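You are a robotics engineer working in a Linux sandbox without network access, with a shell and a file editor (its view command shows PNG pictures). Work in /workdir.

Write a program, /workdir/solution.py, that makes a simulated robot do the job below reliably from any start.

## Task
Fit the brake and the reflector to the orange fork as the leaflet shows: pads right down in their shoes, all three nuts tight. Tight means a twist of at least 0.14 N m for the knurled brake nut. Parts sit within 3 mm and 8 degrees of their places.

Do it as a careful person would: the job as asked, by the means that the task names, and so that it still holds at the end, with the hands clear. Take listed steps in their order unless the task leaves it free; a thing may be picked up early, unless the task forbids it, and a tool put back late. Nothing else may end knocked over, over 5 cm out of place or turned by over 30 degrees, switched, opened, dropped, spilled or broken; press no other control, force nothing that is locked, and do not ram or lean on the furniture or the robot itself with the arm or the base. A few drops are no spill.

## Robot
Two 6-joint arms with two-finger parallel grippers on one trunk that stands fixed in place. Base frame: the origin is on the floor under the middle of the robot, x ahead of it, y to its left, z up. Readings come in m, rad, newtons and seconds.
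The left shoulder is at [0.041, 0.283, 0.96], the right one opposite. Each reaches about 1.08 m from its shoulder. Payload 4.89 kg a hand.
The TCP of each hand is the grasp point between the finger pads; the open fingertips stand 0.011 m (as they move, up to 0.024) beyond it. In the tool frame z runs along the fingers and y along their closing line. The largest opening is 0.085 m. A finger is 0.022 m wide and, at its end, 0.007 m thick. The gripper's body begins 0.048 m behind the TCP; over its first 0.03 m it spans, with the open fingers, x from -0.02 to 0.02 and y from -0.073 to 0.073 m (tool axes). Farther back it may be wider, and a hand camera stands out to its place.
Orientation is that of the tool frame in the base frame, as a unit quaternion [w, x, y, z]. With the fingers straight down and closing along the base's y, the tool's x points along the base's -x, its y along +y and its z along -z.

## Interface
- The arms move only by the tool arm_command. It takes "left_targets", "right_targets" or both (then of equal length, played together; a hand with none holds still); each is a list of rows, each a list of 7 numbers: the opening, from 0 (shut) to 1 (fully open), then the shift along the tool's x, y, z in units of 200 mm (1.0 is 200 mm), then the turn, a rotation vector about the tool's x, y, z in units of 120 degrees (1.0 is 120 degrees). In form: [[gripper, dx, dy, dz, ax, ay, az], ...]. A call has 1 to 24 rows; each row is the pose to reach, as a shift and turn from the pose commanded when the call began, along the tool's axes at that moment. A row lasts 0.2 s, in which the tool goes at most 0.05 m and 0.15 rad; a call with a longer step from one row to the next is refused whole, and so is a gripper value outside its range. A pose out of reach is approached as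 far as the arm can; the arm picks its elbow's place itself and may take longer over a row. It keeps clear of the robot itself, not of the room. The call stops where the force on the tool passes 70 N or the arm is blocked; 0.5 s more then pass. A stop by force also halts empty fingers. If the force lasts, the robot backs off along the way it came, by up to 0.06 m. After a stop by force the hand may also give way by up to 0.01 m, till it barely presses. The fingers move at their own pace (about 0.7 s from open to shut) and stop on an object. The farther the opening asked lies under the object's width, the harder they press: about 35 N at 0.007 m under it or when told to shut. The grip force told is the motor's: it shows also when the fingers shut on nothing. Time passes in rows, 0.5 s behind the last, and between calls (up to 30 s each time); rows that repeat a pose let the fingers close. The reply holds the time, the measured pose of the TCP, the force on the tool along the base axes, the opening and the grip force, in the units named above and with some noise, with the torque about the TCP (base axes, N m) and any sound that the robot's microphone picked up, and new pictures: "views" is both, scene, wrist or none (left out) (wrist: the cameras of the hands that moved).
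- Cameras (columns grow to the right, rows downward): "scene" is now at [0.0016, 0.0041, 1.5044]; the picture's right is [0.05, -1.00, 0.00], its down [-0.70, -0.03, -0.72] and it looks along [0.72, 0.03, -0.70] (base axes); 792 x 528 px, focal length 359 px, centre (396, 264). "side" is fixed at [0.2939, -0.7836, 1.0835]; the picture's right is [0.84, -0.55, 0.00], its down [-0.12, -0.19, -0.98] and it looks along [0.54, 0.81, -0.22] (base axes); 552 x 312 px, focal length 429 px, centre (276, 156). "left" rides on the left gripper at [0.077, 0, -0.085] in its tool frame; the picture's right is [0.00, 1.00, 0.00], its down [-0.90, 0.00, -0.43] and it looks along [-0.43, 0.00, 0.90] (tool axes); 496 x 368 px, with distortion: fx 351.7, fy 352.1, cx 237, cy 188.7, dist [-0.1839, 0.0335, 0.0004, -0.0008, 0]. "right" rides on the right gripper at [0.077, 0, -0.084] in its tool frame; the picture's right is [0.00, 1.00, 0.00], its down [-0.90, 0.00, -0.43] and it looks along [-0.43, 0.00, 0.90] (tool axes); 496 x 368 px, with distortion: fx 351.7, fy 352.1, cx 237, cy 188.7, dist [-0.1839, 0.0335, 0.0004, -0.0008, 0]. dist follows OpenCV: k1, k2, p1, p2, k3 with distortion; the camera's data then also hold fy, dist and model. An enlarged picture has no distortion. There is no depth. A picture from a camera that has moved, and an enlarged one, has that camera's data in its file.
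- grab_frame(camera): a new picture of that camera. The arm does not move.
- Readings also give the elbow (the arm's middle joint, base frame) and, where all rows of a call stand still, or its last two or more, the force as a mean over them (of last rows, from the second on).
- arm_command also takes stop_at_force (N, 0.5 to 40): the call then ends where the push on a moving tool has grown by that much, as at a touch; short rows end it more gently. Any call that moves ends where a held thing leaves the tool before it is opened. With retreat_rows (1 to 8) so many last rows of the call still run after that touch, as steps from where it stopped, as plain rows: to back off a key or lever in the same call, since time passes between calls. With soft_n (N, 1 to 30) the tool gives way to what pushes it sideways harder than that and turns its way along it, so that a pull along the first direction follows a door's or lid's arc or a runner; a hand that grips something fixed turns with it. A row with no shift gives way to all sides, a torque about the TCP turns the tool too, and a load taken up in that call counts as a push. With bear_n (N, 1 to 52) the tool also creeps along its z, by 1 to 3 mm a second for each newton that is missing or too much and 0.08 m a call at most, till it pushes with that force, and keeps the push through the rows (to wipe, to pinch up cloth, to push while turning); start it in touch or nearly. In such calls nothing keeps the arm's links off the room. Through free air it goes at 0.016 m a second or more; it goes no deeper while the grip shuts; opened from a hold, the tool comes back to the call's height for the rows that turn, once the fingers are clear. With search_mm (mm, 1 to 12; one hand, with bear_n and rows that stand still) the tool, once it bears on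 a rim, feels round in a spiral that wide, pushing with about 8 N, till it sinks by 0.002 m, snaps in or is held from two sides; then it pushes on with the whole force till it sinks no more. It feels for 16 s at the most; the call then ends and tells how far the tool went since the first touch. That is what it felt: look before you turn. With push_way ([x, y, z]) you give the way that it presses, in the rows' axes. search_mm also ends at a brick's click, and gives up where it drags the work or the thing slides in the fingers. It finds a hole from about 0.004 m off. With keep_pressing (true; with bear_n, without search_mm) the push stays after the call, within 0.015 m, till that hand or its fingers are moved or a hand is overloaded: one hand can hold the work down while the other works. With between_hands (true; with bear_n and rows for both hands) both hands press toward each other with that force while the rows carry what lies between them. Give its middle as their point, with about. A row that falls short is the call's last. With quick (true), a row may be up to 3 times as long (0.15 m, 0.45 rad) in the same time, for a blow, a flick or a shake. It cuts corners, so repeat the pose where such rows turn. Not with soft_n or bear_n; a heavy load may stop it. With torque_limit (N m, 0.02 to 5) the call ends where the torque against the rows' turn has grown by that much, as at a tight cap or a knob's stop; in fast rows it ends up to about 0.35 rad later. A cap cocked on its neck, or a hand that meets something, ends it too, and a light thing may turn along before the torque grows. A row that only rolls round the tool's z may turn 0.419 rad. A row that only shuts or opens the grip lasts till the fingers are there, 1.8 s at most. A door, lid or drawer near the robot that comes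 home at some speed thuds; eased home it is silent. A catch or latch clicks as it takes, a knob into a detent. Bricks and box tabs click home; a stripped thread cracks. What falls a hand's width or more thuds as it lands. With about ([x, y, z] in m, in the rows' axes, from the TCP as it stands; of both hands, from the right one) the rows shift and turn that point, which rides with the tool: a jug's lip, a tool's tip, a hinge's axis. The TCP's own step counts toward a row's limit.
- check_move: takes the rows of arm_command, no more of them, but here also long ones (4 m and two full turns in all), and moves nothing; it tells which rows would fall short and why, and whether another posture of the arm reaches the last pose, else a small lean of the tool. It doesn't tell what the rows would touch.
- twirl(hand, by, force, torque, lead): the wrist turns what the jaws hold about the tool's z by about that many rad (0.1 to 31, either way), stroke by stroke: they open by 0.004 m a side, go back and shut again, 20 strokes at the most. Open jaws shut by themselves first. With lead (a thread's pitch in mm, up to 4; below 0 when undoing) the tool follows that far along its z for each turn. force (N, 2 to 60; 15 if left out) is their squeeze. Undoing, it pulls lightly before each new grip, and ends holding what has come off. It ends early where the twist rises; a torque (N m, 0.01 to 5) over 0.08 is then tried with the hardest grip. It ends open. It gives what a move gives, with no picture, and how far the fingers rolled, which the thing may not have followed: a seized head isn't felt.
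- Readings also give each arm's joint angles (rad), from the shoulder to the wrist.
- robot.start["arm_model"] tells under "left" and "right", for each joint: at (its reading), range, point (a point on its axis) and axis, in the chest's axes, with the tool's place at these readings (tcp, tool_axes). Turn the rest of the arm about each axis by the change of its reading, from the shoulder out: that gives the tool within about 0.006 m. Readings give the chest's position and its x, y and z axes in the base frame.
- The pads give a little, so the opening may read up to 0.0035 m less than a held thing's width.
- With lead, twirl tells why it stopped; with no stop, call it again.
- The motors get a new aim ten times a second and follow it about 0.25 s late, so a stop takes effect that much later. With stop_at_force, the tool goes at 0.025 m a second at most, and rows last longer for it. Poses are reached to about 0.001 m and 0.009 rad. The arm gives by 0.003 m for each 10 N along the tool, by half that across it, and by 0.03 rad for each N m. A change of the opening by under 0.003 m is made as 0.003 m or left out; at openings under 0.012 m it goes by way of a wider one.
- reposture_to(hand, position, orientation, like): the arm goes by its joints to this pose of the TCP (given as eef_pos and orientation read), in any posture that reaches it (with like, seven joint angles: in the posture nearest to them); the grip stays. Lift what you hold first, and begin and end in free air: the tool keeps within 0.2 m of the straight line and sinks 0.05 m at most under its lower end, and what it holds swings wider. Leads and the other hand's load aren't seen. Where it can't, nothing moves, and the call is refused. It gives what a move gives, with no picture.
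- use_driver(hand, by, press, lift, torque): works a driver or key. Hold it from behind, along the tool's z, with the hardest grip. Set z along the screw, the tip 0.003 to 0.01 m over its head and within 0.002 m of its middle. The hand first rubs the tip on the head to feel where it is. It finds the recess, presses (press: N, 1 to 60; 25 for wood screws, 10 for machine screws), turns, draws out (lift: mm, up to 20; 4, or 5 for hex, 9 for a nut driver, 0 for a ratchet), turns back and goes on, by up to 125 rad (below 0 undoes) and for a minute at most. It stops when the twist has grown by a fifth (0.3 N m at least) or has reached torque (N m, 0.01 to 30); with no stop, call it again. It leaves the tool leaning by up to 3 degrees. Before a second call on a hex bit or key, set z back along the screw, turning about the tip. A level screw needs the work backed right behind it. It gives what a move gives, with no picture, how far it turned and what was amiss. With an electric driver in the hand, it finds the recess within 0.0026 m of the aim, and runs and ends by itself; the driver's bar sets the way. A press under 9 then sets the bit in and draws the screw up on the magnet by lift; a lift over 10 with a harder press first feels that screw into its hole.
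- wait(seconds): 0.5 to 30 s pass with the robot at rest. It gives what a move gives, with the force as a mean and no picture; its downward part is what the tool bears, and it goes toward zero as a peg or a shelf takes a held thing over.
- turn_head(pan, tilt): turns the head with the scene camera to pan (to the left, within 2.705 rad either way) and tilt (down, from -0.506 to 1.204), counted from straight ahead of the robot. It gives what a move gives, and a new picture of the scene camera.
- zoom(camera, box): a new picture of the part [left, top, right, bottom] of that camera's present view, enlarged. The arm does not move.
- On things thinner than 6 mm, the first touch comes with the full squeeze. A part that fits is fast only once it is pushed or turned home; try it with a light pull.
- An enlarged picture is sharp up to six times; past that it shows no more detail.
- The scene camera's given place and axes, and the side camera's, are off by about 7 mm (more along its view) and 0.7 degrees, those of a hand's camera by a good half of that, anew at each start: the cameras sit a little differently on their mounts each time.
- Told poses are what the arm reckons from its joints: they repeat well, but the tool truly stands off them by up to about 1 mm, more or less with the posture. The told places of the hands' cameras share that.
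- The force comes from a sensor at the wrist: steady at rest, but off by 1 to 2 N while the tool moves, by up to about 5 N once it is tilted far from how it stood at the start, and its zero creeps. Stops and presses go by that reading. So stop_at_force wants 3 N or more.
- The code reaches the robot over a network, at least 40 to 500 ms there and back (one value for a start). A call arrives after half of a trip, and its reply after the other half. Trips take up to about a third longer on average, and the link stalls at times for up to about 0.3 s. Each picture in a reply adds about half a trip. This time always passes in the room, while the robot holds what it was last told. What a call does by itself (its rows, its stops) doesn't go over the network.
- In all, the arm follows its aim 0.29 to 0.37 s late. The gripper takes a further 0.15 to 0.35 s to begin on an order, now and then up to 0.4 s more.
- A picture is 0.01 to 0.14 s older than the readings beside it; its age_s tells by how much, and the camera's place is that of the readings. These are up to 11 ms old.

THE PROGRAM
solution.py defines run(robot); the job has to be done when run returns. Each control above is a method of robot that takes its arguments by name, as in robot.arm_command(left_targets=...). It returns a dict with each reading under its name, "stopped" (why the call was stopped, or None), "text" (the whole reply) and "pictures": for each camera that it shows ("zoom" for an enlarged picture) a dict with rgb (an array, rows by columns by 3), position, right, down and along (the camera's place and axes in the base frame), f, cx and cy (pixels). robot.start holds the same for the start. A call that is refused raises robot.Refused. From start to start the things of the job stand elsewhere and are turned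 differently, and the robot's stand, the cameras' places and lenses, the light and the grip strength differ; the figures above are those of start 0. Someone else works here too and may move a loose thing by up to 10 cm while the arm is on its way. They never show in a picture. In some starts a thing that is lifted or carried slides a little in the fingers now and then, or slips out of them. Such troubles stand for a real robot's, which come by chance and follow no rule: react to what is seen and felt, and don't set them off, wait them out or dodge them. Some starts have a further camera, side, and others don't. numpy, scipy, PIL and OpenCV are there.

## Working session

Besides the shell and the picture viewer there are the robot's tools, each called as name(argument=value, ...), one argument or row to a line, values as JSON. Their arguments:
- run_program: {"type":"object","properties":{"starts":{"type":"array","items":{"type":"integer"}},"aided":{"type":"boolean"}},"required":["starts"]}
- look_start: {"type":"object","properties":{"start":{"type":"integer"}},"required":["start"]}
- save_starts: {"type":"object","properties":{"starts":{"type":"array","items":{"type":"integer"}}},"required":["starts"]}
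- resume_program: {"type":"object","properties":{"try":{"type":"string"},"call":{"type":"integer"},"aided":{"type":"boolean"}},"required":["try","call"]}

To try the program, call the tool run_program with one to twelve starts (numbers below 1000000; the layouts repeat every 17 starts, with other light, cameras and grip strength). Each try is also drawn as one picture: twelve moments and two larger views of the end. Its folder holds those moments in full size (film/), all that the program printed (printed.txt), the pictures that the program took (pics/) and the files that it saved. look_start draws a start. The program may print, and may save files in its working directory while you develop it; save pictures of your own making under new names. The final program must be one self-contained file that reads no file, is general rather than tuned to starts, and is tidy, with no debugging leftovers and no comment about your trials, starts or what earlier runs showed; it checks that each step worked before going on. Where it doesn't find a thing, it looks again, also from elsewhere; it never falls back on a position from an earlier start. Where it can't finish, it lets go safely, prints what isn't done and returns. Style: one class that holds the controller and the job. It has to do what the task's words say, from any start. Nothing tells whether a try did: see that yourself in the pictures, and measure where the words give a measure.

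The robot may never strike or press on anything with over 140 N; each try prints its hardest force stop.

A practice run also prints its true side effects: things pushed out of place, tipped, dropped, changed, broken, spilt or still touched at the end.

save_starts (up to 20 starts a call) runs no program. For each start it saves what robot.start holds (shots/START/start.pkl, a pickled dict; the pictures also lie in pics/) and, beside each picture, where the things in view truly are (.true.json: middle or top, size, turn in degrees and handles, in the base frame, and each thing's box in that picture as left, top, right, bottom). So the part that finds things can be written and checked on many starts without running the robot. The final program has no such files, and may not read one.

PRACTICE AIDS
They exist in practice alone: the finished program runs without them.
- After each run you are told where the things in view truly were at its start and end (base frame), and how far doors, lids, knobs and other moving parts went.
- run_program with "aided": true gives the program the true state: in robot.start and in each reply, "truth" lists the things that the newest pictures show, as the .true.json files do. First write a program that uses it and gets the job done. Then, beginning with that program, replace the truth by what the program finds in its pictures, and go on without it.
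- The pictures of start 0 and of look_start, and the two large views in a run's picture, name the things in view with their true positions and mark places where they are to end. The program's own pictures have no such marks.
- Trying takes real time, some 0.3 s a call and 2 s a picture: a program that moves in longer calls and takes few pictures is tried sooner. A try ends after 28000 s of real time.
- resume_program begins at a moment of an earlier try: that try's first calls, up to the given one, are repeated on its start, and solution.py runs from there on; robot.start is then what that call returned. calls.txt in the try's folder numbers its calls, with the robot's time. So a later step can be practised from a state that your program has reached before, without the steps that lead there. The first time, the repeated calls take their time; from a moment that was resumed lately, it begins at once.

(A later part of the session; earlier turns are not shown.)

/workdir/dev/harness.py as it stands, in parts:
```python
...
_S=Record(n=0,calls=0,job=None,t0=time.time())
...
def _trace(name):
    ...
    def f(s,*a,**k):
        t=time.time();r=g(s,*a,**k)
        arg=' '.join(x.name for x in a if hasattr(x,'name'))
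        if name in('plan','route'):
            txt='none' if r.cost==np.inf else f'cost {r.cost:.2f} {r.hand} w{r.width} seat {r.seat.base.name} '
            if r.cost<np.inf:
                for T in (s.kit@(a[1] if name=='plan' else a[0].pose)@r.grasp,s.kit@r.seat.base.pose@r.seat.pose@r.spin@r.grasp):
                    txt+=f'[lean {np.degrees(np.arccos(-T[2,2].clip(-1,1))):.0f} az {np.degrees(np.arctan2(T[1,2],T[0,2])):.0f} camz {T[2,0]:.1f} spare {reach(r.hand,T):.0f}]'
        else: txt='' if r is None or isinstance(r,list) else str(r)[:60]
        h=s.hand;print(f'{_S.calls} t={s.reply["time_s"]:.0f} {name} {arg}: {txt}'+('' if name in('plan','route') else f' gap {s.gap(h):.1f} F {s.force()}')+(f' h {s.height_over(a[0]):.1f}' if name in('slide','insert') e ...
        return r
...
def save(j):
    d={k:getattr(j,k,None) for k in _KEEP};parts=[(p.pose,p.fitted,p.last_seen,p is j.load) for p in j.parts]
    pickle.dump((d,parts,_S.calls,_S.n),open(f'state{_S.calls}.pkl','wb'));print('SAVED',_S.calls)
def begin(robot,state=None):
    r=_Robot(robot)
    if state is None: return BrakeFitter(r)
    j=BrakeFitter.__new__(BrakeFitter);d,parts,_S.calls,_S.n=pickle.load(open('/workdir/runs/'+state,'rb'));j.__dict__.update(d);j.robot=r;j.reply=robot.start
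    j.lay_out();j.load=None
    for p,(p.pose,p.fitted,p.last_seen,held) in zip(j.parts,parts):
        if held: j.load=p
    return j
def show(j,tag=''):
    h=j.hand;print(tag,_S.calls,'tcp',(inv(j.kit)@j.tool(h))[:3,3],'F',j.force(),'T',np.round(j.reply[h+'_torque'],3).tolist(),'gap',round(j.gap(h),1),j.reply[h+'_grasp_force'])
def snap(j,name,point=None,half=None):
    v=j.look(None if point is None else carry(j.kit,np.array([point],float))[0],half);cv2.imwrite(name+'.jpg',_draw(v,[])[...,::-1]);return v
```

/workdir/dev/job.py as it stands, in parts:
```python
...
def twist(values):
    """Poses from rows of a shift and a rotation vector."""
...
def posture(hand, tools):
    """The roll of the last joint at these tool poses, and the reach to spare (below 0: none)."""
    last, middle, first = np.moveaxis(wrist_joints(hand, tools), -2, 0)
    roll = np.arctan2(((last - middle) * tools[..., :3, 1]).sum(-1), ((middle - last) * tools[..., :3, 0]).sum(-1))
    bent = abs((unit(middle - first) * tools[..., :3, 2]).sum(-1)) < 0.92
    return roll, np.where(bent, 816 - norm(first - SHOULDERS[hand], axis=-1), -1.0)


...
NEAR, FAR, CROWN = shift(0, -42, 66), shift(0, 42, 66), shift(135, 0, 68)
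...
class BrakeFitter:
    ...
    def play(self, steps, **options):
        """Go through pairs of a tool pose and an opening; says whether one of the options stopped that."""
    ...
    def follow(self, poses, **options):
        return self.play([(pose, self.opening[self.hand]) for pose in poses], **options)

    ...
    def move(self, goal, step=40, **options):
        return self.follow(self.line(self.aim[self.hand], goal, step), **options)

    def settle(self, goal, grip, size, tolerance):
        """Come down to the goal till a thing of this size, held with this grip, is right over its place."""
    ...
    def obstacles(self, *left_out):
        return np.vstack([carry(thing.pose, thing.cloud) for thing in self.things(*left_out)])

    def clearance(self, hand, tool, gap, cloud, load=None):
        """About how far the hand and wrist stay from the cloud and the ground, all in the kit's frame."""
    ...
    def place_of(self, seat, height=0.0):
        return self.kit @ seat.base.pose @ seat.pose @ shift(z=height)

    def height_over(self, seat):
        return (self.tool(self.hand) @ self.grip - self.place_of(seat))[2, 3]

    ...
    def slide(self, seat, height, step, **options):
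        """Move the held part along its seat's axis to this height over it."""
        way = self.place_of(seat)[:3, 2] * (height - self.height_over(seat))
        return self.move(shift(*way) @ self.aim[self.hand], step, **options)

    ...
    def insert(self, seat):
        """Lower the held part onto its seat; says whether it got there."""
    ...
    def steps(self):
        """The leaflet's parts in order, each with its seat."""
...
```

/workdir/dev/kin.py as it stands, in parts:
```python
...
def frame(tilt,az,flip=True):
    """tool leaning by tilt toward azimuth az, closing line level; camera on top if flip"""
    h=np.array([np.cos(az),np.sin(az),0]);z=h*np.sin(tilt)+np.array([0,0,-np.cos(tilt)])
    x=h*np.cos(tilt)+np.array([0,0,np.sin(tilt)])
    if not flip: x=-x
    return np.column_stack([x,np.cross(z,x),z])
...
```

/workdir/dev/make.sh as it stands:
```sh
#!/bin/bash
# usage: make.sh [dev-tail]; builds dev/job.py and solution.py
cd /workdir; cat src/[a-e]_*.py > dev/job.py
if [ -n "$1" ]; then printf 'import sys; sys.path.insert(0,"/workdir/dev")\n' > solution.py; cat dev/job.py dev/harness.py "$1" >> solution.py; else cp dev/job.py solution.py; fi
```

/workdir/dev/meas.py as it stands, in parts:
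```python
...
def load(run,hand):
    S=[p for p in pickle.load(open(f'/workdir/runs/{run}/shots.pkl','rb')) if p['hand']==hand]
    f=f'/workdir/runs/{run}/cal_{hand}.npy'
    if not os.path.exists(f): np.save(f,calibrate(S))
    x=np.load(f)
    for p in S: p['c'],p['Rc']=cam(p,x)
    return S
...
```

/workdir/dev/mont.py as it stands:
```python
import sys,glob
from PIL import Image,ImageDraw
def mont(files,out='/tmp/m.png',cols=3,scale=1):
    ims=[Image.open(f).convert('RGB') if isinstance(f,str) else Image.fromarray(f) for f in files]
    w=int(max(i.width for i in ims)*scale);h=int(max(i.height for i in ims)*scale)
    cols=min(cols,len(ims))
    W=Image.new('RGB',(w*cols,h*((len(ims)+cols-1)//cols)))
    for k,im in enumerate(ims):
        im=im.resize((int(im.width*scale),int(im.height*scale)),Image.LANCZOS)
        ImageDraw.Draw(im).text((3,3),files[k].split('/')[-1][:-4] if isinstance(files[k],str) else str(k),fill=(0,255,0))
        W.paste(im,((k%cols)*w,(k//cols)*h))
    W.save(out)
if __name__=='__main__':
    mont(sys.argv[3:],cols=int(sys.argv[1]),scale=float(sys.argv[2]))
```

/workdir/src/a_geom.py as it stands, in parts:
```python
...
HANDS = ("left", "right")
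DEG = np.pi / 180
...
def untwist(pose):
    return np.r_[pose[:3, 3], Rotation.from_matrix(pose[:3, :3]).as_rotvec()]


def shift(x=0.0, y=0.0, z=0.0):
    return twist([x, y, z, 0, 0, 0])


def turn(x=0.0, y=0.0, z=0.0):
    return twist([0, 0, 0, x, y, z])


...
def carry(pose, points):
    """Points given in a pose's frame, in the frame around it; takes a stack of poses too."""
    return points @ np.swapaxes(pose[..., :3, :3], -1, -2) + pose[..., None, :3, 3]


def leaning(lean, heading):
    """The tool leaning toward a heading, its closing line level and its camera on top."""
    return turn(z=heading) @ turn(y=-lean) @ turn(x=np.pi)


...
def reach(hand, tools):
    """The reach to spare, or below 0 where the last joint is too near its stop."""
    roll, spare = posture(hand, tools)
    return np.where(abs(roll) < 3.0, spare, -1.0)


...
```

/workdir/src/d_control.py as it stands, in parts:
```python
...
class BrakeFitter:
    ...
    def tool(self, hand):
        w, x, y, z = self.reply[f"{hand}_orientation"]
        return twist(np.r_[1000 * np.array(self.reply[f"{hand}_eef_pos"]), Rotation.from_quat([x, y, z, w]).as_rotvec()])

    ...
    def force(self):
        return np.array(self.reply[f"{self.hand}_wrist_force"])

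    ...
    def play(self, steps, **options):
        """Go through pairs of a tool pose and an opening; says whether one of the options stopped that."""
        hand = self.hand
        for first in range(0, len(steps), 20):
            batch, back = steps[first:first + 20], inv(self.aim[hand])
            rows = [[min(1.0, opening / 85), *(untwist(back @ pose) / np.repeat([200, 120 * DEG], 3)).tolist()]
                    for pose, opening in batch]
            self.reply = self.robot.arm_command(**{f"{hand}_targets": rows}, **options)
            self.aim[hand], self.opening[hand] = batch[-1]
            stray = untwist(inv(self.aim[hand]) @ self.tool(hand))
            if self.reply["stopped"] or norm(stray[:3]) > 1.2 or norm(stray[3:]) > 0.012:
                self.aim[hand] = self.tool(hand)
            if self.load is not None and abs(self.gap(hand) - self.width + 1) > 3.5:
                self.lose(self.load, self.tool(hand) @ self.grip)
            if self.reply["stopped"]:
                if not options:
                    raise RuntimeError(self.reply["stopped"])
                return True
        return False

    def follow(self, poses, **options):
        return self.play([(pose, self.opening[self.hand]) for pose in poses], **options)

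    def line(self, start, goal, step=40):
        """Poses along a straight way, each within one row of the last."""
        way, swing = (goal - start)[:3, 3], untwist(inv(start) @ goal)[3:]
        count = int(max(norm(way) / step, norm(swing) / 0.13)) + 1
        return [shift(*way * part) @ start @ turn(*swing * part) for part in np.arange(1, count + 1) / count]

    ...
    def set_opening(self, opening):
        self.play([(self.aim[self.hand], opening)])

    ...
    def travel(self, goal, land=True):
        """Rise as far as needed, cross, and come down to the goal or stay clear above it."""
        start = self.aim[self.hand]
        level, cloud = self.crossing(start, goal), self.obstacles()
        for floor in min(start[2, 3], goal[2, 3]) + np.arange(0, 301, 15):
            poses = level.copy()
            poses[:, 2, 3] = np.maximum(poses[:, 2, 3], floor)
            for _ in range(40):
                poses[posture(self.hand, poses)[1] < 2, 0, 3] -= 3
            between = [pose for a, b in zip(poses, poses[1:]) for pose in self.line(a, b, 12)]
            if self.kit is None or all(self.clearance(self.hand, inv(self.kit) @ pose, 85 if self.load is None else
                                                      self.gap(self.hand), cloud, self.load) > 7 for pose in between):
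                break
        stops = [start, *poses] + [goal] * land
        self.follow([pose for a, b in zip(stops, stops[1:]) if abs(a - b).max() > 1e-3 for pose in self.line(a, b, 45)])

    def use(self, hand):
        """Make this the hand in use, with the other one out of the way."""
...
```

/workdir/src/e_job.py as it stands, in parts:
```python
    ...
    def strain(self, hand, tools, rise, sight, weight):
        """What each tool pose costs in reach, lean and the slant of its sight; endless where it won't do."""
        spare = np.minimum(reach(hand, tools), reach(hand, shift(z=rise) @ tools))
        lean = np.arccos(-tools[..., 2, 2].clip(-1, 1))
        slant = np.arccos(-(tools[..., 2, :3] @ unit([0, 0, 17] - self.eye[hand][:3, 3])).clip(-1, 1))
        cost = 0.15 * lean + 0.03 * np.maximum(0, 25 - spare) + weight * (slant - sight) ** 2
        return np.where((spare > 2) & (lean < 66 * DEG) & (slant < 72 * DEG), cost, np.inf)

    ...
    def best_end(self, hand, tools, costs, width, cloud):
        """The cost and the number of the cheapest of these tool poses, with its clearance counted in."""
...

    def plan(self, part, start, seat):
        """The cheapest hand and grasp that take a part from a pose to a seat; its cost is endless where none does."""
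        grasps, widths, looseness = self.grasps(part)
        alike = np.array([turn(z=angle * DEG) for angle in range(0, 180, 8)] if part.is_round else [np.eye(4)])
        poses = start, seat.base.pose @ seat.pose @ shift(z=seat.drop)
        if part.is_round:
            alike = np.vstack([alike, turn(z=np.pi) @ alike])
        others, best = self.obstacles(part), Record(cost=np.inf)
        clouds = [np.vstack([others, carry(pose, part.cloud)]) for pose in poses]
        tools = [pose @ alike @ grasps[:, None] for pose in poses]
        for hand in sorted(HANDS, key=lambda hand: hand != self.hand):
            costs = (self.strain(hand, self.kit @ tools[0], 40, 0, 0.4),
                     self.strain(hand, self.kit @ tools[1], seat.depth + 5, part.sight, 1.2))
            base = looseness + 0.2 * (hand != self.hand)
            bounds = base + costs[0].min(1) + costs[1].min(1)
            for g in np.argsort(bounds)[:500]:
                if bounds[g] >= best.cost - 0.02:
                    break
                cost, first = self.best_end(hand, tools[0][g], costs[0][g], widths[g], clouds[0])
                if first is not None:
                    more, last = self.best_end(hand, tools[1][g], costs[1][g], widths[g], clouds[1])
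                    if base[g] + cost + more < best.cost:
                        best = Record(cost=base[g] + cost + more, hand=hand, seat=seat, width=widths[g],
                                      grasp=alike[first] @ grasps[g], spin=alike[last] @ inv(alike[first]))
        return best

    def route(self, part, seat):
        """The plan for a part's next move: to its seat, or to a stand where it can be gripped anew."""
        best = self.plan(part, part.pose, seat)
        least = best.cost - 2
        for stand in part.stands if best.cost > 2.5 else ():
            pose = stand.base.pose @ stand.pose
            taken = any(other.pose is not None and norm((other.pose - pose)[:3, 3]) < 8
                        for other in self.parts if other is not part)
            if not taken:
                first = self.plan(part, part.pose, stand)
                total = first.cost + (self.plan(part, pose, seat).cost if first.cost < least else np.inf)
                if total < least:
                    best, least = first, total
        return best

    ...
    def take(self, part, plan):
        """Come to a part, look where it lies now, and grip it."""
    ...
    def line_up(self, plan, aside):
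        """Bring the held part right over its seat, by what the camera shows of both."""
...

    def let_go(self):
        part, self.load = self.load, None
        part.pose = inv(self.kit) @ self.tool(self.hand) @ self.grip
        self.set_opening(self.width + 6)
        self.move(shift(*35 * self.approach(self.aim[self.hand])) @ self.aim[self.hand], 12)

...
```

resume_program(
  try="018_start0",
  call=317,
  aided=true,
)

```text
start 0: the program ran to its end; ended at 674 s after 42 calls; force stops 0; side effects: br nut0 is still touched; picture: runs/019_start0/film.png
truly, at the start (base frame, m): cradle brake arm middle [0.73, 0.344, 0.743], turned 16.0 degrees; clamp brake arm middle [0.689, -0.214, 0.745], turned -92.0 degrees; brake pad middle [0.71, 0.13, 0.769], turned -90.0 degrees; boss washer middle [0.7, 0.03, 0.752], turned -90.0 degrees; booster sleeve middle [0.755, 0.03, 0.757], turned -90.0 degrees; brake pad middle [0.71, 0.085, 0.769], turned -90.0 degrees; boss washer middle [0.7, -0.018, 0.752], turned -90.0 degrees; booster sleeve middle [0.755, -0.018, 0.757], turned -90.0 degrees; brake booster middle [0.885, 0.309, 0.753], turned -90.0 degrees; white reflector middle [0.885, -0.393, 0.754], turned -90.0 degrees; knurled brake nut middle [0.725, -0.085, 0.756], turned -90.0 degrees; knurled brake nut middle [0.725, -0.135, 0.756], turned -90.0 degrees; knurled brake nut middle [0.726, -0.185, 0.756], turned -83.0 degrees
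truly, at the end (base frame, m): cradle brake arm middle [0.847, -0.082, 0.794], turned -90.0 degrees; clamp brake arm middle [0.927, -0.079, 0.796], turned -86.0 degrees; brake pad middle [0.906, -0.065, 0.802], turned 94.0 degrees; boss washer middle [0.928, -0.034, 0.822], turned -44.0 degrees; booster sleeve middle [0.928, -0.034, 0.829], turned 39.0 degrees; brake pad middle [0.868, -0.064, 0.802], turned -90.0 degrees; boss washer middle [0.844, -0.034, 0.822], turned -48.0 degrees; booster sleeve middle [0.844, -0.034, 0.83], turned -129.0 degrees; brake booster middle [0.886, -0.075, 0.838], turned -90.0 degrees; white reflector middle [0.885, -0.392, 0.754], turned -90.0 degrees; knurled brake nut middle [0.928, -0.034, 0.851], turned -115.0 degrees; knurled brake nut middle [0.725, -0.135, 0.756], turned -90.0 degrees; knurled brake nut middle [0.726, -0.185, 0.756], turned -83.0 degrees; fork jig middle [0.886, -0.037, 0.793], turned -90.0 degrees; brake board middle [0.81, -0.035, 0.759], turned -90.0 degrees; leaflet middle [1.146, -0.08, 0.863], turned -90.0 degrees
 1.1  0.6 -0.2  0.1  0.6]
  fit083 measure_load q=0.73 [ 0.4  1.2  0.2 -1.2 -0.   3.2]
  fit084 measure_base q=0.56 [ 0.5  2.4  1.2 -0.  -0.   0. ]
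335 t=632 line_up :  gap 18.7 F [ 1.4 -1.5 -1. ] (15s)
337 t=638 slide : False gap 18.7 F [ 1.9 -1.2  3.5] h -0.2 (17s)
  fit085 measure_load q=0.72 [ 0.2 -0.1 -0.  -0.1 -0.2  0.3]
338 t=638 insert : True gap 18.7 F [ 1.9 -1.2  3.5] h 0.1 (19s)
340 t=642 let_go :  gap 24.4 F [ 1.8 -1.7 -1. ] (14s)
  fit086 measure_base q=0.62 [ 0.4  0.5 -1.7  0.   0.   0. ]
  fit087 check_seat q=0.72 [-0.7 -0.2  1.8  0.1 -0.2 -0.6]
344 t=646 check_seat booster:  gap 70.1 F [ 1.5 -1.1 -1. ] (4s)
344 t=646 put_on booster:  gap 70.1 F [ 1.5 -1.1 -1. ] (71s)
SAVED 344
344 t=646 route nut: cost 0.27 left w18 seat fork [lean 40 az -52 camz 0.6 spare 231][lean 40 az -76 camz 0.6 spare 41] (1s)
  fit088 take q=0.80 [-0.8 -1.2 -0.2  0.   0.   0. ]
350 t=660 take nut:  gap 17.5 F [ 2.3 -1.4  0.7] (17s)
  fit089 measure_load q=0.81 [ 0.4 -0.2  0.5 -0.  -0.1 -0. ]
  fit090 measure_base q=0.60 [-0.1 -0.6  0.3 -0.  -0.  -0. ]
358 t=671 line_up :  gap 17.5 F [ 2.2 -1.6 -0.8] (15s)
SAVED 358
hover 358 tcp [-10.07  39.56 132.35] F [ 2.2 -1.6 -0.8] T [0.12, 0.21, -0.18] gap 17.5 26.1
  STOP call 359: stopped in row 8 (left hand): the force on the tool changed by as much as was asked; the commanded pose now li
359 t=673 slide : True gap 17.5 F [ 2.6 -1.4 -0.3] h 5.8 (13s)
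touch 359 tcp [-10.27  39.36 127.25] F [ 2.6 -1.4 -0.3] T [0.11, 0.25, -0.22] gap 17.5 26.0
time_s: 673.0
left_eef_pos: [0.9262, -0.0219, 0.8656]
left_orientation: [0.21, 0.742, -0.578, 0.268]
left_wrist_force: [2.6, -1.4, -0.3]
left_torque: [0.11, 0.25, -0.22]
left_finger_gap: 0.0175
left_grasp_force: 26.0
left_joint angles: [0.185, 1.189, 0.0, 0.639, 2.164, 0.949, 2.112]
left_elbow: [0.446, 0.3411, 1.1181]
right_eef_pos: [0.5609, -0.4003, 1.0402]
right_orientation: [-0.043, 0.896, 0.434, 0.09]
right_wrist_force: [0.9, 0.3, -1.5]
right_torque: [-0.02, 0.09, 0.02]
right_finger_gap: 0.0701
right_grasp_force: 0.1
right_joint angles: [-0.326, -0.054, 0.0, 1.92, 1.934, 1.384, 1.92]
right_elbow: [0.0411, -0.4059, 1.3838]
left joints allow a turn about the tool's z of: [5.061, -0.873]
chest position: [0.0, -0.0001, 0.9599]
chest axes: [[1.0, 0.0, 0.0], [0.0, 1.0, 0.0], [0.0, 0.0, 1.0]]
head pan, tilt: [0.002, 0.698]
stopped in row 8 (left hand): the force on the tool changed by as much as was asked; the commanded pose now lies on the row's line, as far along as the tool got
SAVED 359
```

```bash
cd /workdir && tail -4 runs/019_start0/calls.txt; head -12 runs/019_start0/printed.txt | cut -c1-150; python3 - <<'EOF'
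import sys;sys.path.insert(0,'dev')
from off import *
s=pickle.load(open('shots/0/start.pkl','rb'));m=s['arm_model']['left'];print(m if not isinstance(m,dict) else {k:(v if k!='joints' else [(x['range']) for x in v]) for k,v in m.items()})
T=twist(np.r_[926.2,-21.9,865.6,Rotation.from_quat([0.742,-0.578,0.268,0.21]).as_rotvec()]);print(posture('left',T))
EOF
python3 dev/mont.py 3 1 runs/019_start0/f083*.jpg runs/019_start0/f087*.jpg runs/019_start0/touch.jpg
```

```text
356 669.1 s arm_command
357 670.7 s arm_command
358 673.0 s arm_command
359 673.4 s zoom
318 t=600 route booster: cost 1.73 left w18.5 seat fork [lean 32 az -90 camz 0.5 spare 150][lean 32 az -90 camz 0.5 spare 69] (1s)
  fit081 take q=0.76 [-0.4  1.1  0.8 -0.  -0.2 -0.3]
325 t=616 take booster:  gap 18.7 F [ 2.3 -1.2 -0.6] (14s)
  fit082 measure_load q=0.59 [ 2.8  1.1  0.6 -0.2  0.1  0.6]
  fit083 measure_load q=0.73 [ 0.4  1.2  0.2 -1.2 -0.   3.2]
  fit084 measure_base q=0.56 [ 0.5  2.4  1.2 -0.  -0.   0. ]
335 t=632 line_up :  gap 18.7 F [ 1.4 -1.5 -1. ] (15s)
337 t=638 slide : False gap 18.7 F [ 1.9 -1.2  3.5] h -0.2 (17s)
  fit085 measure_load q=0.72 [ 0.2 -0.1 -0.  -0.1 -0.2  0.3]
338 t=638 insert : True gap 18.7 F [ 1.9 -1.2  3.5] h 0.1 (19s)
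340 t=642 let_go :  gap 24.4 F [ 1.8 -1.7 -1. ] (14s)
  fit086 measure_base q=0.62 [ 0.4  0.5 -1.7  0.   0.   0. ]
{'at': [0.13718, -0.01222, 0.0, 1.78058, 1.76645, 1.56853, 0.1391], 'range': [[-2.96706, 2.96706], [-1.65806, 1.95477], [0.0, 0.0], [0.03491, 2.86234], [-1.15192, 4.76475], [-2.96706, 2.96706], [-3.05433, 3.05433]], 'point': [[0.06, 0.42, 0.0], [0.0411, 0.2833, 0.0], [0.0411, 0.2833, 0.0], [0.0539, 0.4138, 0.425], [0.4347, 0.3612, 0.3481], [0.4173, 0.2354, 0.3481], [0.5161, 0.2215, 0.2479]], 'axis': [[0.0, 0.0, -1.0], [0.1368, 0.9906, 0.0], [0.0, 0.0, 0.0], [0.1368, 0.9906, 0.0], [-0.1368, -0.9906, 0.0], [0.9906, -0.1368, -0.0018], [0.0021, 0.002, 1.0]], 'slides': [False, False, False, False, False, False, False], 'tcp': [0.5158, 0.2212, 0.1058], 'tool_axes': [[-1.0, -0.0019, 0.0021], [-0.0019, 1.0, -0.002], [-0.0021, -0.002, -1.0]]}
(np.float64(-2.111317818300008), array(40.))
```

View /tmp/m.png

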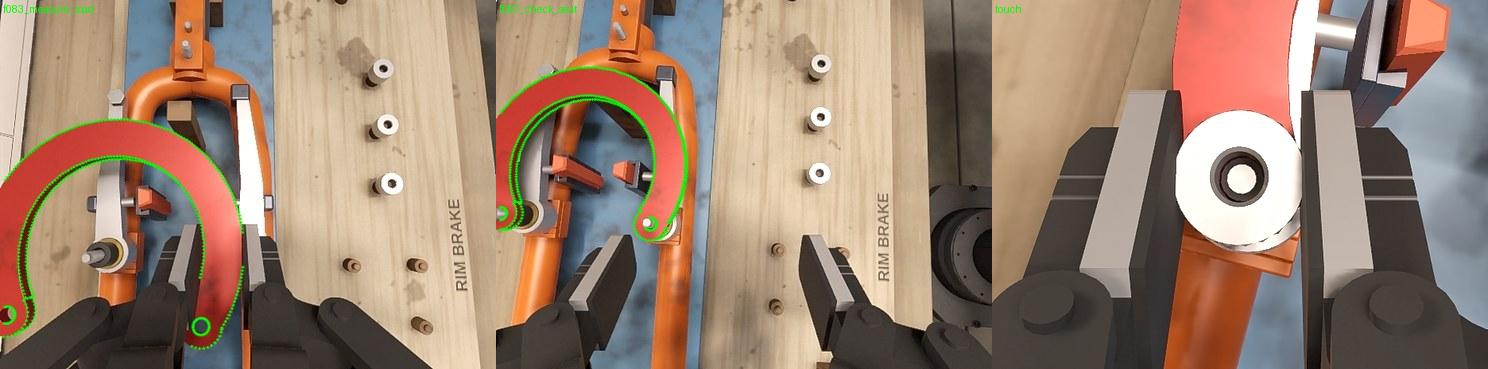

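```bash
cd /workdir && sed -i 's/abs(roll) < 3.0/abs(roll) < 2.95/' src/a_geom.py && cat > dev/y3.py <<'EOF'
def arc(j,seat,tool):
    axis=j.place_of(seat);cloud=j.obstacles();ends=[]
    for way in(1,-1):
        for a in np.arange(3,170,3)*DEG*way:
            p=axis@turn(z=a)@inv(axis)@tool
            if reach(j.hand,p)<3 or j.clearance(j.hand,inv(j.kit)@p,24,cloud)<.8: break
        ends.append(a-way*3*DEG)
    return ends
def tru(j):
    r=j.robot.grab_frame(camera=j.hand)
    for t in r['truth']['things'] if isinstance(r['truth'],dict) else r['truth']:
        if 'nut' in t['name'] and t['centre'][2]>.8: print('   truth',t)
def run(robot):
    j=begin(robot,'019_start0/state358.pkl');part,seat=j.steps()[9]
    hover=j.aim[j.hand];a0,a1=arc(j,seat,shift(z=-j.height_over(seat))@hover);print('arc',a0/DEG,a1/DEG)
    axis=j.place_of(seat);rot=lambda a:axis@turn(z=a)@inv(axis)
    j.follow([rot(a)@hover for a in np.linspace(0,a0,12)]);j.settle(rot(a0)@hover,j.grip,5,.35);show(j,'hover')
    j.slide(seat,0,.8,stop_at_force=4);show(j,'touch');j.move(shift(z=-.8)@j.aim[j.hand]);show(j,'press');tru(j)
    top=j.aim[j.hand];span=a1-a0;n=int(abs(span)/.13)+1
    for k in range(7):
        A=np.linspace(0,span,n+1)
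        if k: j.play([(rot(span)@top,24)]+[(rot(a)@top,24) for a in A[::-1][1:]]+[(top,9)]);show(j,'shut')
        st=j.follow([rot(a)@top for a in A[1:]],torque_limit=.2);show(j,f'stroke {k} {st}');tru(j)
        if k in(0,2):
            j.move(shift(z=2)@j.aim[j.hand]);show(j,'pull');j.move(shift(z=-2)@j.aim[j.hand]);show(j,'back')
    snap(j,'end',(FAR@shift(z=43))[:3,3],25);save(j)
EOF
dev/make.sh dev/y3.py
```

```text
(no output)
```

resume_program(
  try="019_start0",
  call=357,
  aided=true,
)

```text
start 0: the program ran to its end; ended at 738 s after 35 calls; force stops 0; side effects: br nut0 is still touched; picture: runs/020_start0/film.png
truly, at the start (base frame, m): cradle brake arm middle [0.73, 0.344, 0.743], turned 16.0 degrees; clamp brake arm middle [0.689, -0.214, 0.745], turned -92.0 degrees; brake pad middle [0.71, 0.13, 0.769], turned -90.0 degrees; boss washer middle [0.7, 0.03, 0.752], turned -90.0 degrees; booster sleeve middle [0.755, 0.03, 0.757], turned -90.0 degrees; brake pad middle [0.71, 0.085, 0.769], turned -90.0 degrees; boss washer middle [0.7, -0.018, 0.752], turned -90.0 degrees; booster sleeve middle [0.755, -0.018, 0.757], turned -90.0 degrees; brake booster middle [0.885, 0.309, 0.753], turned -90.0 degrees; white reflector middle [0.885, -0.393, 0.754], turned -90.0 degrees; knurled brake nut middle [0.725, -0.085, 0.756], turned -90.0 degrees; knurled brake nut middle [0.725, -0.135, 0.756], turned -90.0 degrees; knurled brake nut middle [0.726, -0.185, 0.756], turned -83.0 degrees
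truly, at the end (base frame, m): cradle brake arm middle [0.847, -0.082, 0.794], turned -90.0 degrees; clamp brake arm middle [0.927, -0.079, 0.796], turned -86.0 degrees; brake pad middle [0.905, -0.065, 0.802], turned 94.0 degrees; booster sleeve middle [0.927, -0.034, 0.829], turned 39.0 degrees; brake pad middle [0.867, -0.064, 0.802], turned -90.0 degrees; boss washer middle [0.843, -0.034, 0.822], turned -48.0 degrees; booster sleeve middle [0.843, -0.034, 0.829], turned -129.0 degrees; brake booster middle [0.885, -0.075, 0.838], turned -90.0 degrees; white reflector middle [0.885, -0.392, 0.754], turned -90.0 degrees; knurled brake nut middle [0.927, -0.034, 0.85], turned -43.0 degrees; knurled brake nut middle [0.725, -0.135, 0.756], turned -90.0 degrees; knurled brake nut middle [0.725, -0.185, 0.756], turned -83.0 degrees; fork jig middle [0.885, -0.037, 0.793], turned -90.0 degrees; brake board middle [0.81, -0.035, 0.759], turned -90.0 degrees; leaflet middle [1.146, -0.08, 0.863], turned -90.0 degrees
lt': 0, 'foot_top_z': [0.846, 0.856]}
pull 371 tcp [-10.37  41.66 127.05] F [ 4.7 -1.6 -2.6] T [0.08, 0.16, -0.13] gap 17.3 25.5
back 372 tcp [-10.37  41.66 127.05] F [ 5.5 -1.8  0.4] T [0.07, 0.24, -0.16] gap 17.3 25.7
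shut 373 tcp [ -7.28  34.55 127.15] F [ 3.3 -0.3  0.6] T [0.17, 0.18, -0.02] gap 18.0 26.4
stroke 1 False 374 tcp [-10.37  41.66 127.15] F [ 3.1 -1.5  1.5] T [0.07, 0.11, -0.13] gap 18.0 26.7
   truth {'name': 'knurled brake nut', 'centre': [0.927, -0.034, 0.851], 'size': [0.018, 0.018, 0.01], 'yaw': 179.0, 'tilt': 0, 'foot_top_z': [0.846, 0.856]}
shut 376 tcp [ -7.18  34.45 126.45] F [ 2.  -1.7  0.5] T [0.17, 0.3, -0.11] gap 17.3 29.5
stroke 2 False 377 tcp [-10.17  41.56 126.75] F [ 0.1 -1.3  1.4] T [0.11, 0.11, -0.14] gap 17.3 29.3
   truth {'name': 'knurled brake nut', 'centre': [0.927, -0.034, 0.85], 'size': [0.018, 0.018, 0.01], 'yaw': 134.0, 'tilt': 0, 'foot_top_z': [0.845, 0.855]}
pull 379 tcp [-10.17  41.56 126.75] F [ 1.8 -1.3 -2.5] T [0.05, 0.12, -0.17] gap 17.3 29.6
back 380 tcp [-10.17  41.56 126.75] F [ 1.8 -1.2 -0.7] T [0.11, 0.14, -0.17] gap 17.3 29.5
shut 381 tcp [ -7.38  34.45 126.45] F [ 2.4 -3.1  2.3] T [0.16, 0.27, -0.12] gap 18.0 27.1
stroke 3 False 382 tcp [-10.47  41.76 126.75] F [ 0.  -2.6  2.9] T [0.09, 0.33, -0.23] gap 18.0 27.2
   truth {'name': 'knurled brake nut', 'centre': [0.927, -0.034, 0.85], 'size': [0.018, 0.018, 0.01], 'yaw': 91.0, 'tilt': 0, 'foot_top_z': [0.845, 0.855]}
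shut 384 tcp [ -7.18  35.05 126.05] F [ 1.  -3.6  0.4] T [0.14, 0.27, -0.11] gap 17.5 23.4
stroke 4 False 385 tcp [ -9.97  41.56 125.95] F [ 2.  -5.6  2. ] T [0.01, 0.31, -0.2] gap 17.5 24.2
   truth {'name': 'knurled brake nut', 'centre': [0.927, -0.034, 0.85], 'size': [0.018, 0.018, 0.01], 'yaw': 47.0, 'tilt': 0, 'foot_top_z': [0.845, 0.855]}
shut 387 tcp [ -7.18  34.85 125.55] F [ 1.2 -2.2  0.7] T [0.05, 0.3, -0.12] gap 18.0 25.7
stroke 5 False 388 tcp [-10.07  41.76 125.65] F [-2.6 -3.5 -0.5] T [0.05, 0.19, -0.25] gap 18.0 25.6
   truth {'name': 'knurled brake nut', 'centre': [0.927, -0.034, 0.85], 'size': [0.018, 0.018, 0.01], 'yaw': 2.0, 'tilt': 0, 'foot_top_z': [0.845, 0.855]}
shut 390 tcp [ -7.08  35.05 126.25] F [ 2.2 -1.7  0.7] T [0.04, 0.28, -0.12] gap 17.5 24.6
stroke 6 False 391 tcp [-10.07  41.66 126.65] F [ 0.9 -4.7  2.1] T [0.05, 0.25, -0.17] gap 17.5 24.5
   truth {'name': 'knurled brake nut', 'centre': [0.927, -0.034, 0.85], 'size': [0.018, 0.018, 0.01], 'yaw': -43.0, 'tilt': 0, 'foot_top_z': [0.845, 0.855]}
SAVED 393
```

```bash
cd /workdir; cut -c1-210 runs/020_start0/printed.txt | head -40; tail -32 runs/020_start0/calls.txt | tr '\n' ';'
```

```text
arc 30.000000000000004 -14.999999999999998
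hover 365 tcp [ -6.68  34.15 132.05] F [ 2.1 -1.1  0.3] T [0.13, 0.24, -0.08] gap 17.5 26.1
  STOP call 366: stopped in row 9 (left hand): the force on the tool changed by as much as was asked; the commanded pose now li
366 t=686 slide : True gap 17.3 F [ 3.3 -0.5  1. ] h 5.5 (11s)
touch 366 tcp [ -7.38  34.55 126.95] F [ 3.3 -0.5  1. ] T [0.15, 0.27, -0.09] gap 17.3 25.7
press 367 tcp [ -7.38  34.55 126.95] F [ 3.3 -0.6  1. ] T [0.17, 0.26, -0.07] gap 17.3 25.5
   truth {'name': 'knurled brake nut', 'centre': [0.927, -0.034, 0.851], 'size': [0.018, 0.018, 0.01], 'yaw': -91.0, 'tilt': 0, 'foot_top_z': [0.846, 0.856]}
stroke 0 False 369 tcp [-10.37  41.66 127.05] F [ 6.  -2.1  0.7] T [0.07, 0.17, -0.13] gap 17.3 25.4
   truth {'name': 'knurled brake nut', 'centre': [0.927, -0.034, 0.851], 'size': [0.018, 0.018, 0.01], 'yaw': -136.0, 'tilt': 0, 'foot_top_z': [0.846, 0.856]}
pull 371 tcp [-10.37  41.66 127.05] F [ 4.7 -1.6 -2.6] T [0.08, 0.16, -0.13] gap 17.3 25.5
back 372 tcp [-10.37  41.66 127.05] F [ 5.5 -1.8  0.4] T [0.07, 0.24, -0.16] gap 17.3 25.7
shut 373 tcp [ -7.28  34.55 127.15] F [ 3.3 -0.3  0.6] T [0.17, 0.18, -0.02] gap 18.0 26.4
stroke 1 False 374 tcp [-10.37  41.66 127.15] F [ 3.1 -1.5  1.5] T [0.07, 0.11, -0.13] gap 18.0 26.7
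   truth {'name': 'knurled brake nut', 'centre': [0.927, -0.034, 0.851], 'size': [0.018, 0.018, 0.01], 'yaw': 179.0, 'tilt': 0, 'foot_top_z': [0.846, 0.856]}
shut 376 tcp [ -7.18  34.45 126.45] F [ 2.  -1.7  0.5] T [0.17, 0.3, -0.11] gap 17.3 29.5
stroke 2 False 377 tcp [-10.17  41.56 126.75] F [ 0.1 -1.3  1.4] T [0.11, 0.11, -0.14] gap 17.3 29.3
   truth {'name': 'knurled brake nut', 'centre': [0.927, -0.034, 0.85], 'size': [0.018, 0.018, 0.01], 'yaw': 134.0, 'tilt': 0, 'foot_top_z': [0.845, 0.855]}
pull 379 tcp [-10.17  41.56 126.75] F [ 1.8 -1.3 -2.5] T [0.05, 0.12, -0.17] gap 17.3 29.6
back 380 tcp [-10.17  41.56 126.75] F [ 1.8 -1.2 -0.7] T [0.11, 0.14, -0.17] gap 17.3 29.5
shut 381 tcp [ -7.38  34.45 126.45] F [ 2.4 -3.1  2.3] T [0.16, 0.27, -0.12] gap 18.0 27.1
stroke 3 False 382 tcp [-10.47  41.76 126.75] F [ 0.  -2.6  2.9] T [0.09, 0.33, -0.23] gap 18.0 27.2
   truth {'name': 'knurled brake nut', 'centre': [0.927, -0.034, 0.85], 'size': [0.018, 0.018, 0.01], 'yaw': 91.0, 'tilt': 0, 'foot_top_z': [0.845, 0.855]}
shut 384 tcp [ -7.18  35.05 126.05] F [ 1.  -3.6  0.4] T [0.14, 0.27, -0.11] gap 17.5 23.4
stroke 4 False 385 tcp [ -9.97  41.56 125.95] F [ 2.  -5.6  2. ] T [0.01, 0.31, -0.2] gap 17.5 24.2
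   truth {'name': 'knurled brake nut', 'centre': [0.927, -0.034, 0.85], 'size': [0.018, 0.018, 0.01], 'yaw': 47.0, 'tilt': 0, 'foot_top_z': [0.845, 0.855]}
shut 387 tcp [ -7.18  34.85 125.55] F [ 1.2 -2.2  0.7] T [0.05, 0.3, -0.12] gap 18.0 25.7
stroke 5 False 388 tcp [-10.07  41.76 125.65] F [-2.6 -3.5 -0.5] T [0.05, 0.19, -0.25] gap 18.0 25.6
   truth {'name': 'knurled brake nut', 'centre': [0.927, -0.034, 0.85], 'size': [0.018, 0.018, 0.01], 'yaw': 2.0, 'tilt': 0, 'foot_top_z': [0.845, 0.855]}
shut 390 tcp [ -7.08  35.05 126.25] F [ 2.2 -1.7  0.7] T [0.04, 0.28, -0.12] gap 17.5 24.6
stroke 6 False 391 tcp [-10.07  41.66 126.65] F [ 0.9 -4.7  2.1] T [0.05, 0.25, -0.17] gap 17.5 24.5
   truth {'name': 'knurled brake nut', 'centre': [0.927, -0.034, 0.85], 'size': [0.018, 0.018, 0.01], 'yaw': -43.0, 'tilt': 0, 'foot_top_z': [0.845, 0.855]}
SAVED 393
361 678.8 s arm_command;362 680.4 s arm_command;363 681.9 s arm_command;364 683.5 s arm_command;365 686.0 s arm_command;366 687.1 s arm_command;367 687.5 s grab_frame;368 690.0 s arm_command;369 690.3 s grab_frame;370 691.6 s arm_command;371 692.8 s arm_command;372 697.2 s arm_command;373 699.5 s arm_command;374 699.8 s grab_frame;375 704.2 s arm_command;376 706.5 s arm_command;377 706.8 s grab_frame;378 708.1 s arm_command;379 709.3 s arm_command;380 712.9 s arm_command;381 715.2 s arm_command;382 715.5 s grab_frame;383 719.6 s arm_command;384 721.9 s arm_command;385 722.2 s grab_frame;386 727.2 s arm_command;387 729.7 s arm_command;388 730.1 s grab_frame;389 734.4 s arm_command;390 736.8 s arm_command;391 737.1 s grab_frame;392 737.5 s zoom;
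```

```bash
cd /workdir && sed -n 340,345p runs/019_start0/calls.txt; python3 - <<'EOF'
p='src/d_control.py';s=open(p).read()
s=s.replace('''            stray = untwist(inv(self.aim[hand]) @ self.tool(hand))
            if self.reply["stopped"] or norm(stray[:3]) > 1.2 or norm(stray[3:]) > 0.012:
                self.aim[hand] = self.tool(hand)
''','''            self.take_bearings(0 if self.reply["stopped"] else 5)
''')
s=s.replace('''    def follow(self, poses''','''    def take_bearings(self, tolerance):
        """Reckon from where the tool stands, if that is farther than this from where it was sent."""
        stray = untwist(inv(self.aim[self.hand]) @ self.tool(self.hand))
        if max(norm(stray[:3]), 100 * norm(stray[3:])) > tolerance:
            self.aim[self.hand] = self.tool(self.hand)

    def follow(self, poses''')
s=s.replace('''for pose in self.line(a, b, 45)])
''','''for pose in self.line(a, b, 45)])
        self.take_bearings(1)
''')
open(p,'w').write(s)

p='src/a_geom.py';s=open(p).read()
s=s.replace('''def leaning(''','''def swung(axis, pose, start, end, step=0.14):
    """A pose turned round the z of `axis` in even steps from one angle to another."""
    angles = np.linspace(start, end, int(abs(end - start) / step) + 2)
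    return axis @ twist(np.outer(angles, [0, 0, 0, 0, 0, 1])) @ inv(axis) @ pose


def leaning(''')
open(p,'w').write(s)

p='src/e_job.py';s=open(p).read()
a=s.index('    def plan(self');b=s.index('    def route(')
s=s[:a]+'''    def free_swing(self, hand, axis, tool, width, cloud):
        """The angles between which the hand can swing round an axis from a pose, all in the kit's frame."""
        ends = []
        for limit in (-89 * DEG, 89 * DEG):
            tools = swung(axis, tool, 0, limit, 3 * DEG)
            free = 0
            for count, pose in enumerate(tools):
                if reach(hand, self.kit @ pose) < 4 or self.clearance(hand, pose, width + 6, cloud) < 1.2:
                    break
                free = count
            ends.append(limit * free / (len(tools) - 1))
        return ends

    def plan(self, part, start, seat):
        """The cheapest hand and grasp that take a part from a pose to a seat; its cost is endless where none does."""
        grasps, widths, looseness = self.grasps(part)
        alike = np.array([turn(z=angle * DEG) for angle in np.arange(0, 360 if part.is_round else 1, 7.5)])
        poses = start, seat.base.pose @ seat.pose @ shift(z=seat.drop)
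        others, best = self.obstacles(part), Record(cost=np.inf)
        clouds = [np.vstack([others, carry(pose, part.cloud)]) for pose in poses]
        tools = [pose @ alike @ grasps[:, None] for pose in poses]
        for hand in sorted(HANDS, key=lambda hand: hand != self.hand):
            costs = (self.strain(hand, self.kit @ tools[0], 40, 0, 0.4),
                     self.strain(hand, self.kit @ tools[1], seat.depth + 5, part.sight, 1.2))
            base = looseness + 0.2 * (hand != self.hand)
            bounds = base + costs[0].min(1) + costs[1].min(1)
            if seat.threaded:
                bounds += 2 / (7.5 * DEG * np.isfinite(costs[1]).sum(1).clip(1, 20))
            for g in np.argsort(bounds)[:60 if seat.threaded else 500]:
                if bounds[g] >= best.cost - 0.02:
                    break
                cost, first = self.best_end(hand, tools[0][g], costs[0][g], widths[g], clouds[0])
                more, last = self.best_end(hand, tools[1][g], costs[1][g], widths[g], clouds[1])
                cost, low, high = base[g] + cost + more, 0, 0
                if seat.threaded and cost < best.cost:
                    low, high = self.free_swing(hand, poses[1], tools[1][g, last], widths[g], clouds[1])
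                    cost += 2 / np.clip(high - low, 0.01, 150 * DEG)
                if cost < best.cost:
                    best = Record(cost=cost, hand=hand, seat=seat, width=widths[g], grasp=alike[first] @ grasps[g],
                                  spin=turn(z=(low + high) / 2) @ alike[last] @ inv(alike[first]),
                                  swing=min((high - low) / 2, 75 * DEG))
        return best

'''+s[b:]
s=s.replace('''    def let_go(self):''','''    def screw(self, plan):
        hand, axis, swing = self.hand, self.place_of(plan.seat), plan.swing
        self.follow(swung(axis, shift(z=-1) @ self.aim[hand], 0, -swing))
        tool, nut, self.load = axis @ plan.spin @ plan.grasp, self.load, None
        def tz():
            return self.reply[f"{hand}_torque"][2] + np.cross((self.tool(hand) - axis)[:3, 3] / 1000, self.force())[2]
        hot = 0
        for k in range(int(12 * np.pi / swing)):
            self.play([(self.aim[hand], plan.width + 6)] + [(pose, plan.width + 6) for pose in swung(axis, tool, -swing, swing)[1:]])
            miss=untwist(inv(self.aim[hand])@self.tool(hand))*[1,1,1,57,57,57];t0,f0=tz(),self.force()
            self.take_bearings(0.7)
            stopped = self.play([(self.aim[hand], plan.width - 9)] + [(pose, plan.width - 9) for pose in swung(axis, tool, swing, -swing)[1:]],
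                                torque_limit=0.2 if hot < 2 else 2)
            print(k,f'turns {(k+1.5)*swing/np.pi:.2f} t0 {t0:.2f} t1 {tz():.2f} dF',self.force()-f0,'miss',np.round(miss,1),stopped,self.reply['time_s'],round(time.time()-_S.t0))
            if stopped or hot:
                hot += 1;tru(self)
                for _ in range(2): self.reply=self.robot.wait(seconds=.5);print('   hold',round(tz(),3),self.force())
                self.set_opening(plan.width+6);print('   open',round(tz(),3),self.force())
                self.reply=self.robot.wait(seconds=.5);print('   open',round(tz(),3),self.force())
                if hot==1: save(self)
                if hot > 4: break

    def let_go(self):''')
open(p,'w').write(s)
p='dev/harness.py';s=open(p).read()
s+='''def tru(j):
    r=j.robot.grab_frame(camera=j.hand)
    for t in r['truth']['things'] if isinstance(r['truth'],dict) else r['truth']:
        if 'nut' in t['name'] and t['centre'][2]>.8: print('   truth',t['centre'],t['yaw'],t['tilt'])
'''
s=s.replace("seat {r.seat.base.name} '","seat {r.seat.base.name} swing {r.swing/DEG:.0f} '")
open(p,'w').write(s)
p='dev/plancheck.py';s=open(p).read()
s=s.replace("{r.seat.base.name} '","{r.seat.base.name} sw{r.swing/DEG:.0f} '")
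open(p,'w').write(s)
EOF
cat > dev/y4.py <<'EOF'
def run(robot):
    j=begin(robot,'019_start0/state344.pkl');part,seat=j.steps()[9]
    plan=j.route(part,seat);j.take(part,plan);j.move(shift(z=20)@j.aim[j.hand],5);j.line_up(plan,(0,0))
    j.slide(seat,0,0.8,stop_at_force=4);j.screw(plan);save(j)
    snap(j,'end',(FAR@shift(z=43))[:3,3],40)
EOF
dev/make.sh dev/y4.py; cd dev; python3 plancheck.py 0 11 16 5 | cut -c1-130 | grep -E "START|nut"; grep -n "^34[0-4] " ../runs/019_start0/calls.txt
```

```text
340 644.4 s arm_command
341 644.7 s zoom
342 646.2 s arm_command
343 646.6 s zoom
344 651.1 s arm_command
345 651.4 s zoom
START 0 [885. -35. 739.]
  nut         2.49 l w18 fork sw27 [l32 az-75 c0.5 sp195][l32 az-60 c0.5 sp53][ 2.  0. 20.] 4s
  nut         2.66 l w18 fork sw24 [l25 az22 c0.4 sp103][l25 az-93 c0.4 sp56][-2.  0. 19.] 5s
  nut         3.51 r w18 fork sw19 [l32 az-157 c0.5 sp67][l32 az90 c0.5 sp90][-5.  0. 19.] 6s
START 11 [985.  15. 739.]
  nut         4.28 l w18 fork sw16 [l47 az22 c0.7 sp119][l47 az-46 c0.7 sp30][ 3.  0. 22.] 3s
  nut         3.22 r w18 fork sw22 [l47 az-75 c0.7 sp40][l47 az68 c0.7 sp61][-5.  0. 18.] 4s
  nut         6.98 r w18 fork sw9 [l40 az-75 c0.6 sp78][l40 az75 c0.6 sp29][-7.  0. 20.] 4s
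START 16 [935. 165. 739.]
  nut         2.49 l w18 fork sw27 [l32 az-157 c0.5 sp33][l32 az-57 c0.5 sp62][-6.  0. 20.] 3s
  nut         2.52 l w18 fork sw25 [l25 az22 c0.4 sp192][l25 az-95 c0.4 sp61][-2.  0. 19.] 5s
  nut         6.06 r w18 fork sw10 [l40 az105 c0.6 sp121][l40 az76 c0.6 sp34][-7.  0. 20.] 5s
START 5 [935.  15. 739.]
  nut         3.14 l w18 fork sw21 [l40 az-75 c0.6 sp189][l40 az-57 c0.6 sp47][ 1. -0. 20.] 4s
  nut         3.57 l w18 fork sw18 [l32 az-75 c0.5 sp151][l32 az-86 c0.5 sp57][ 2.  0. 20.] 4s
  nut         4.40 r w18 fork sw15 [l32 az-75 c0.5 sp129][l32 az85 c0.5 sp43][-5. -0. 19.] 5s
340:340 644.4 s arm_command
341:341 644.7 s zoom
342:342 646.2 s arm_command
343:343 646.6 s zoom
344:344 651.1 s arm_command
```

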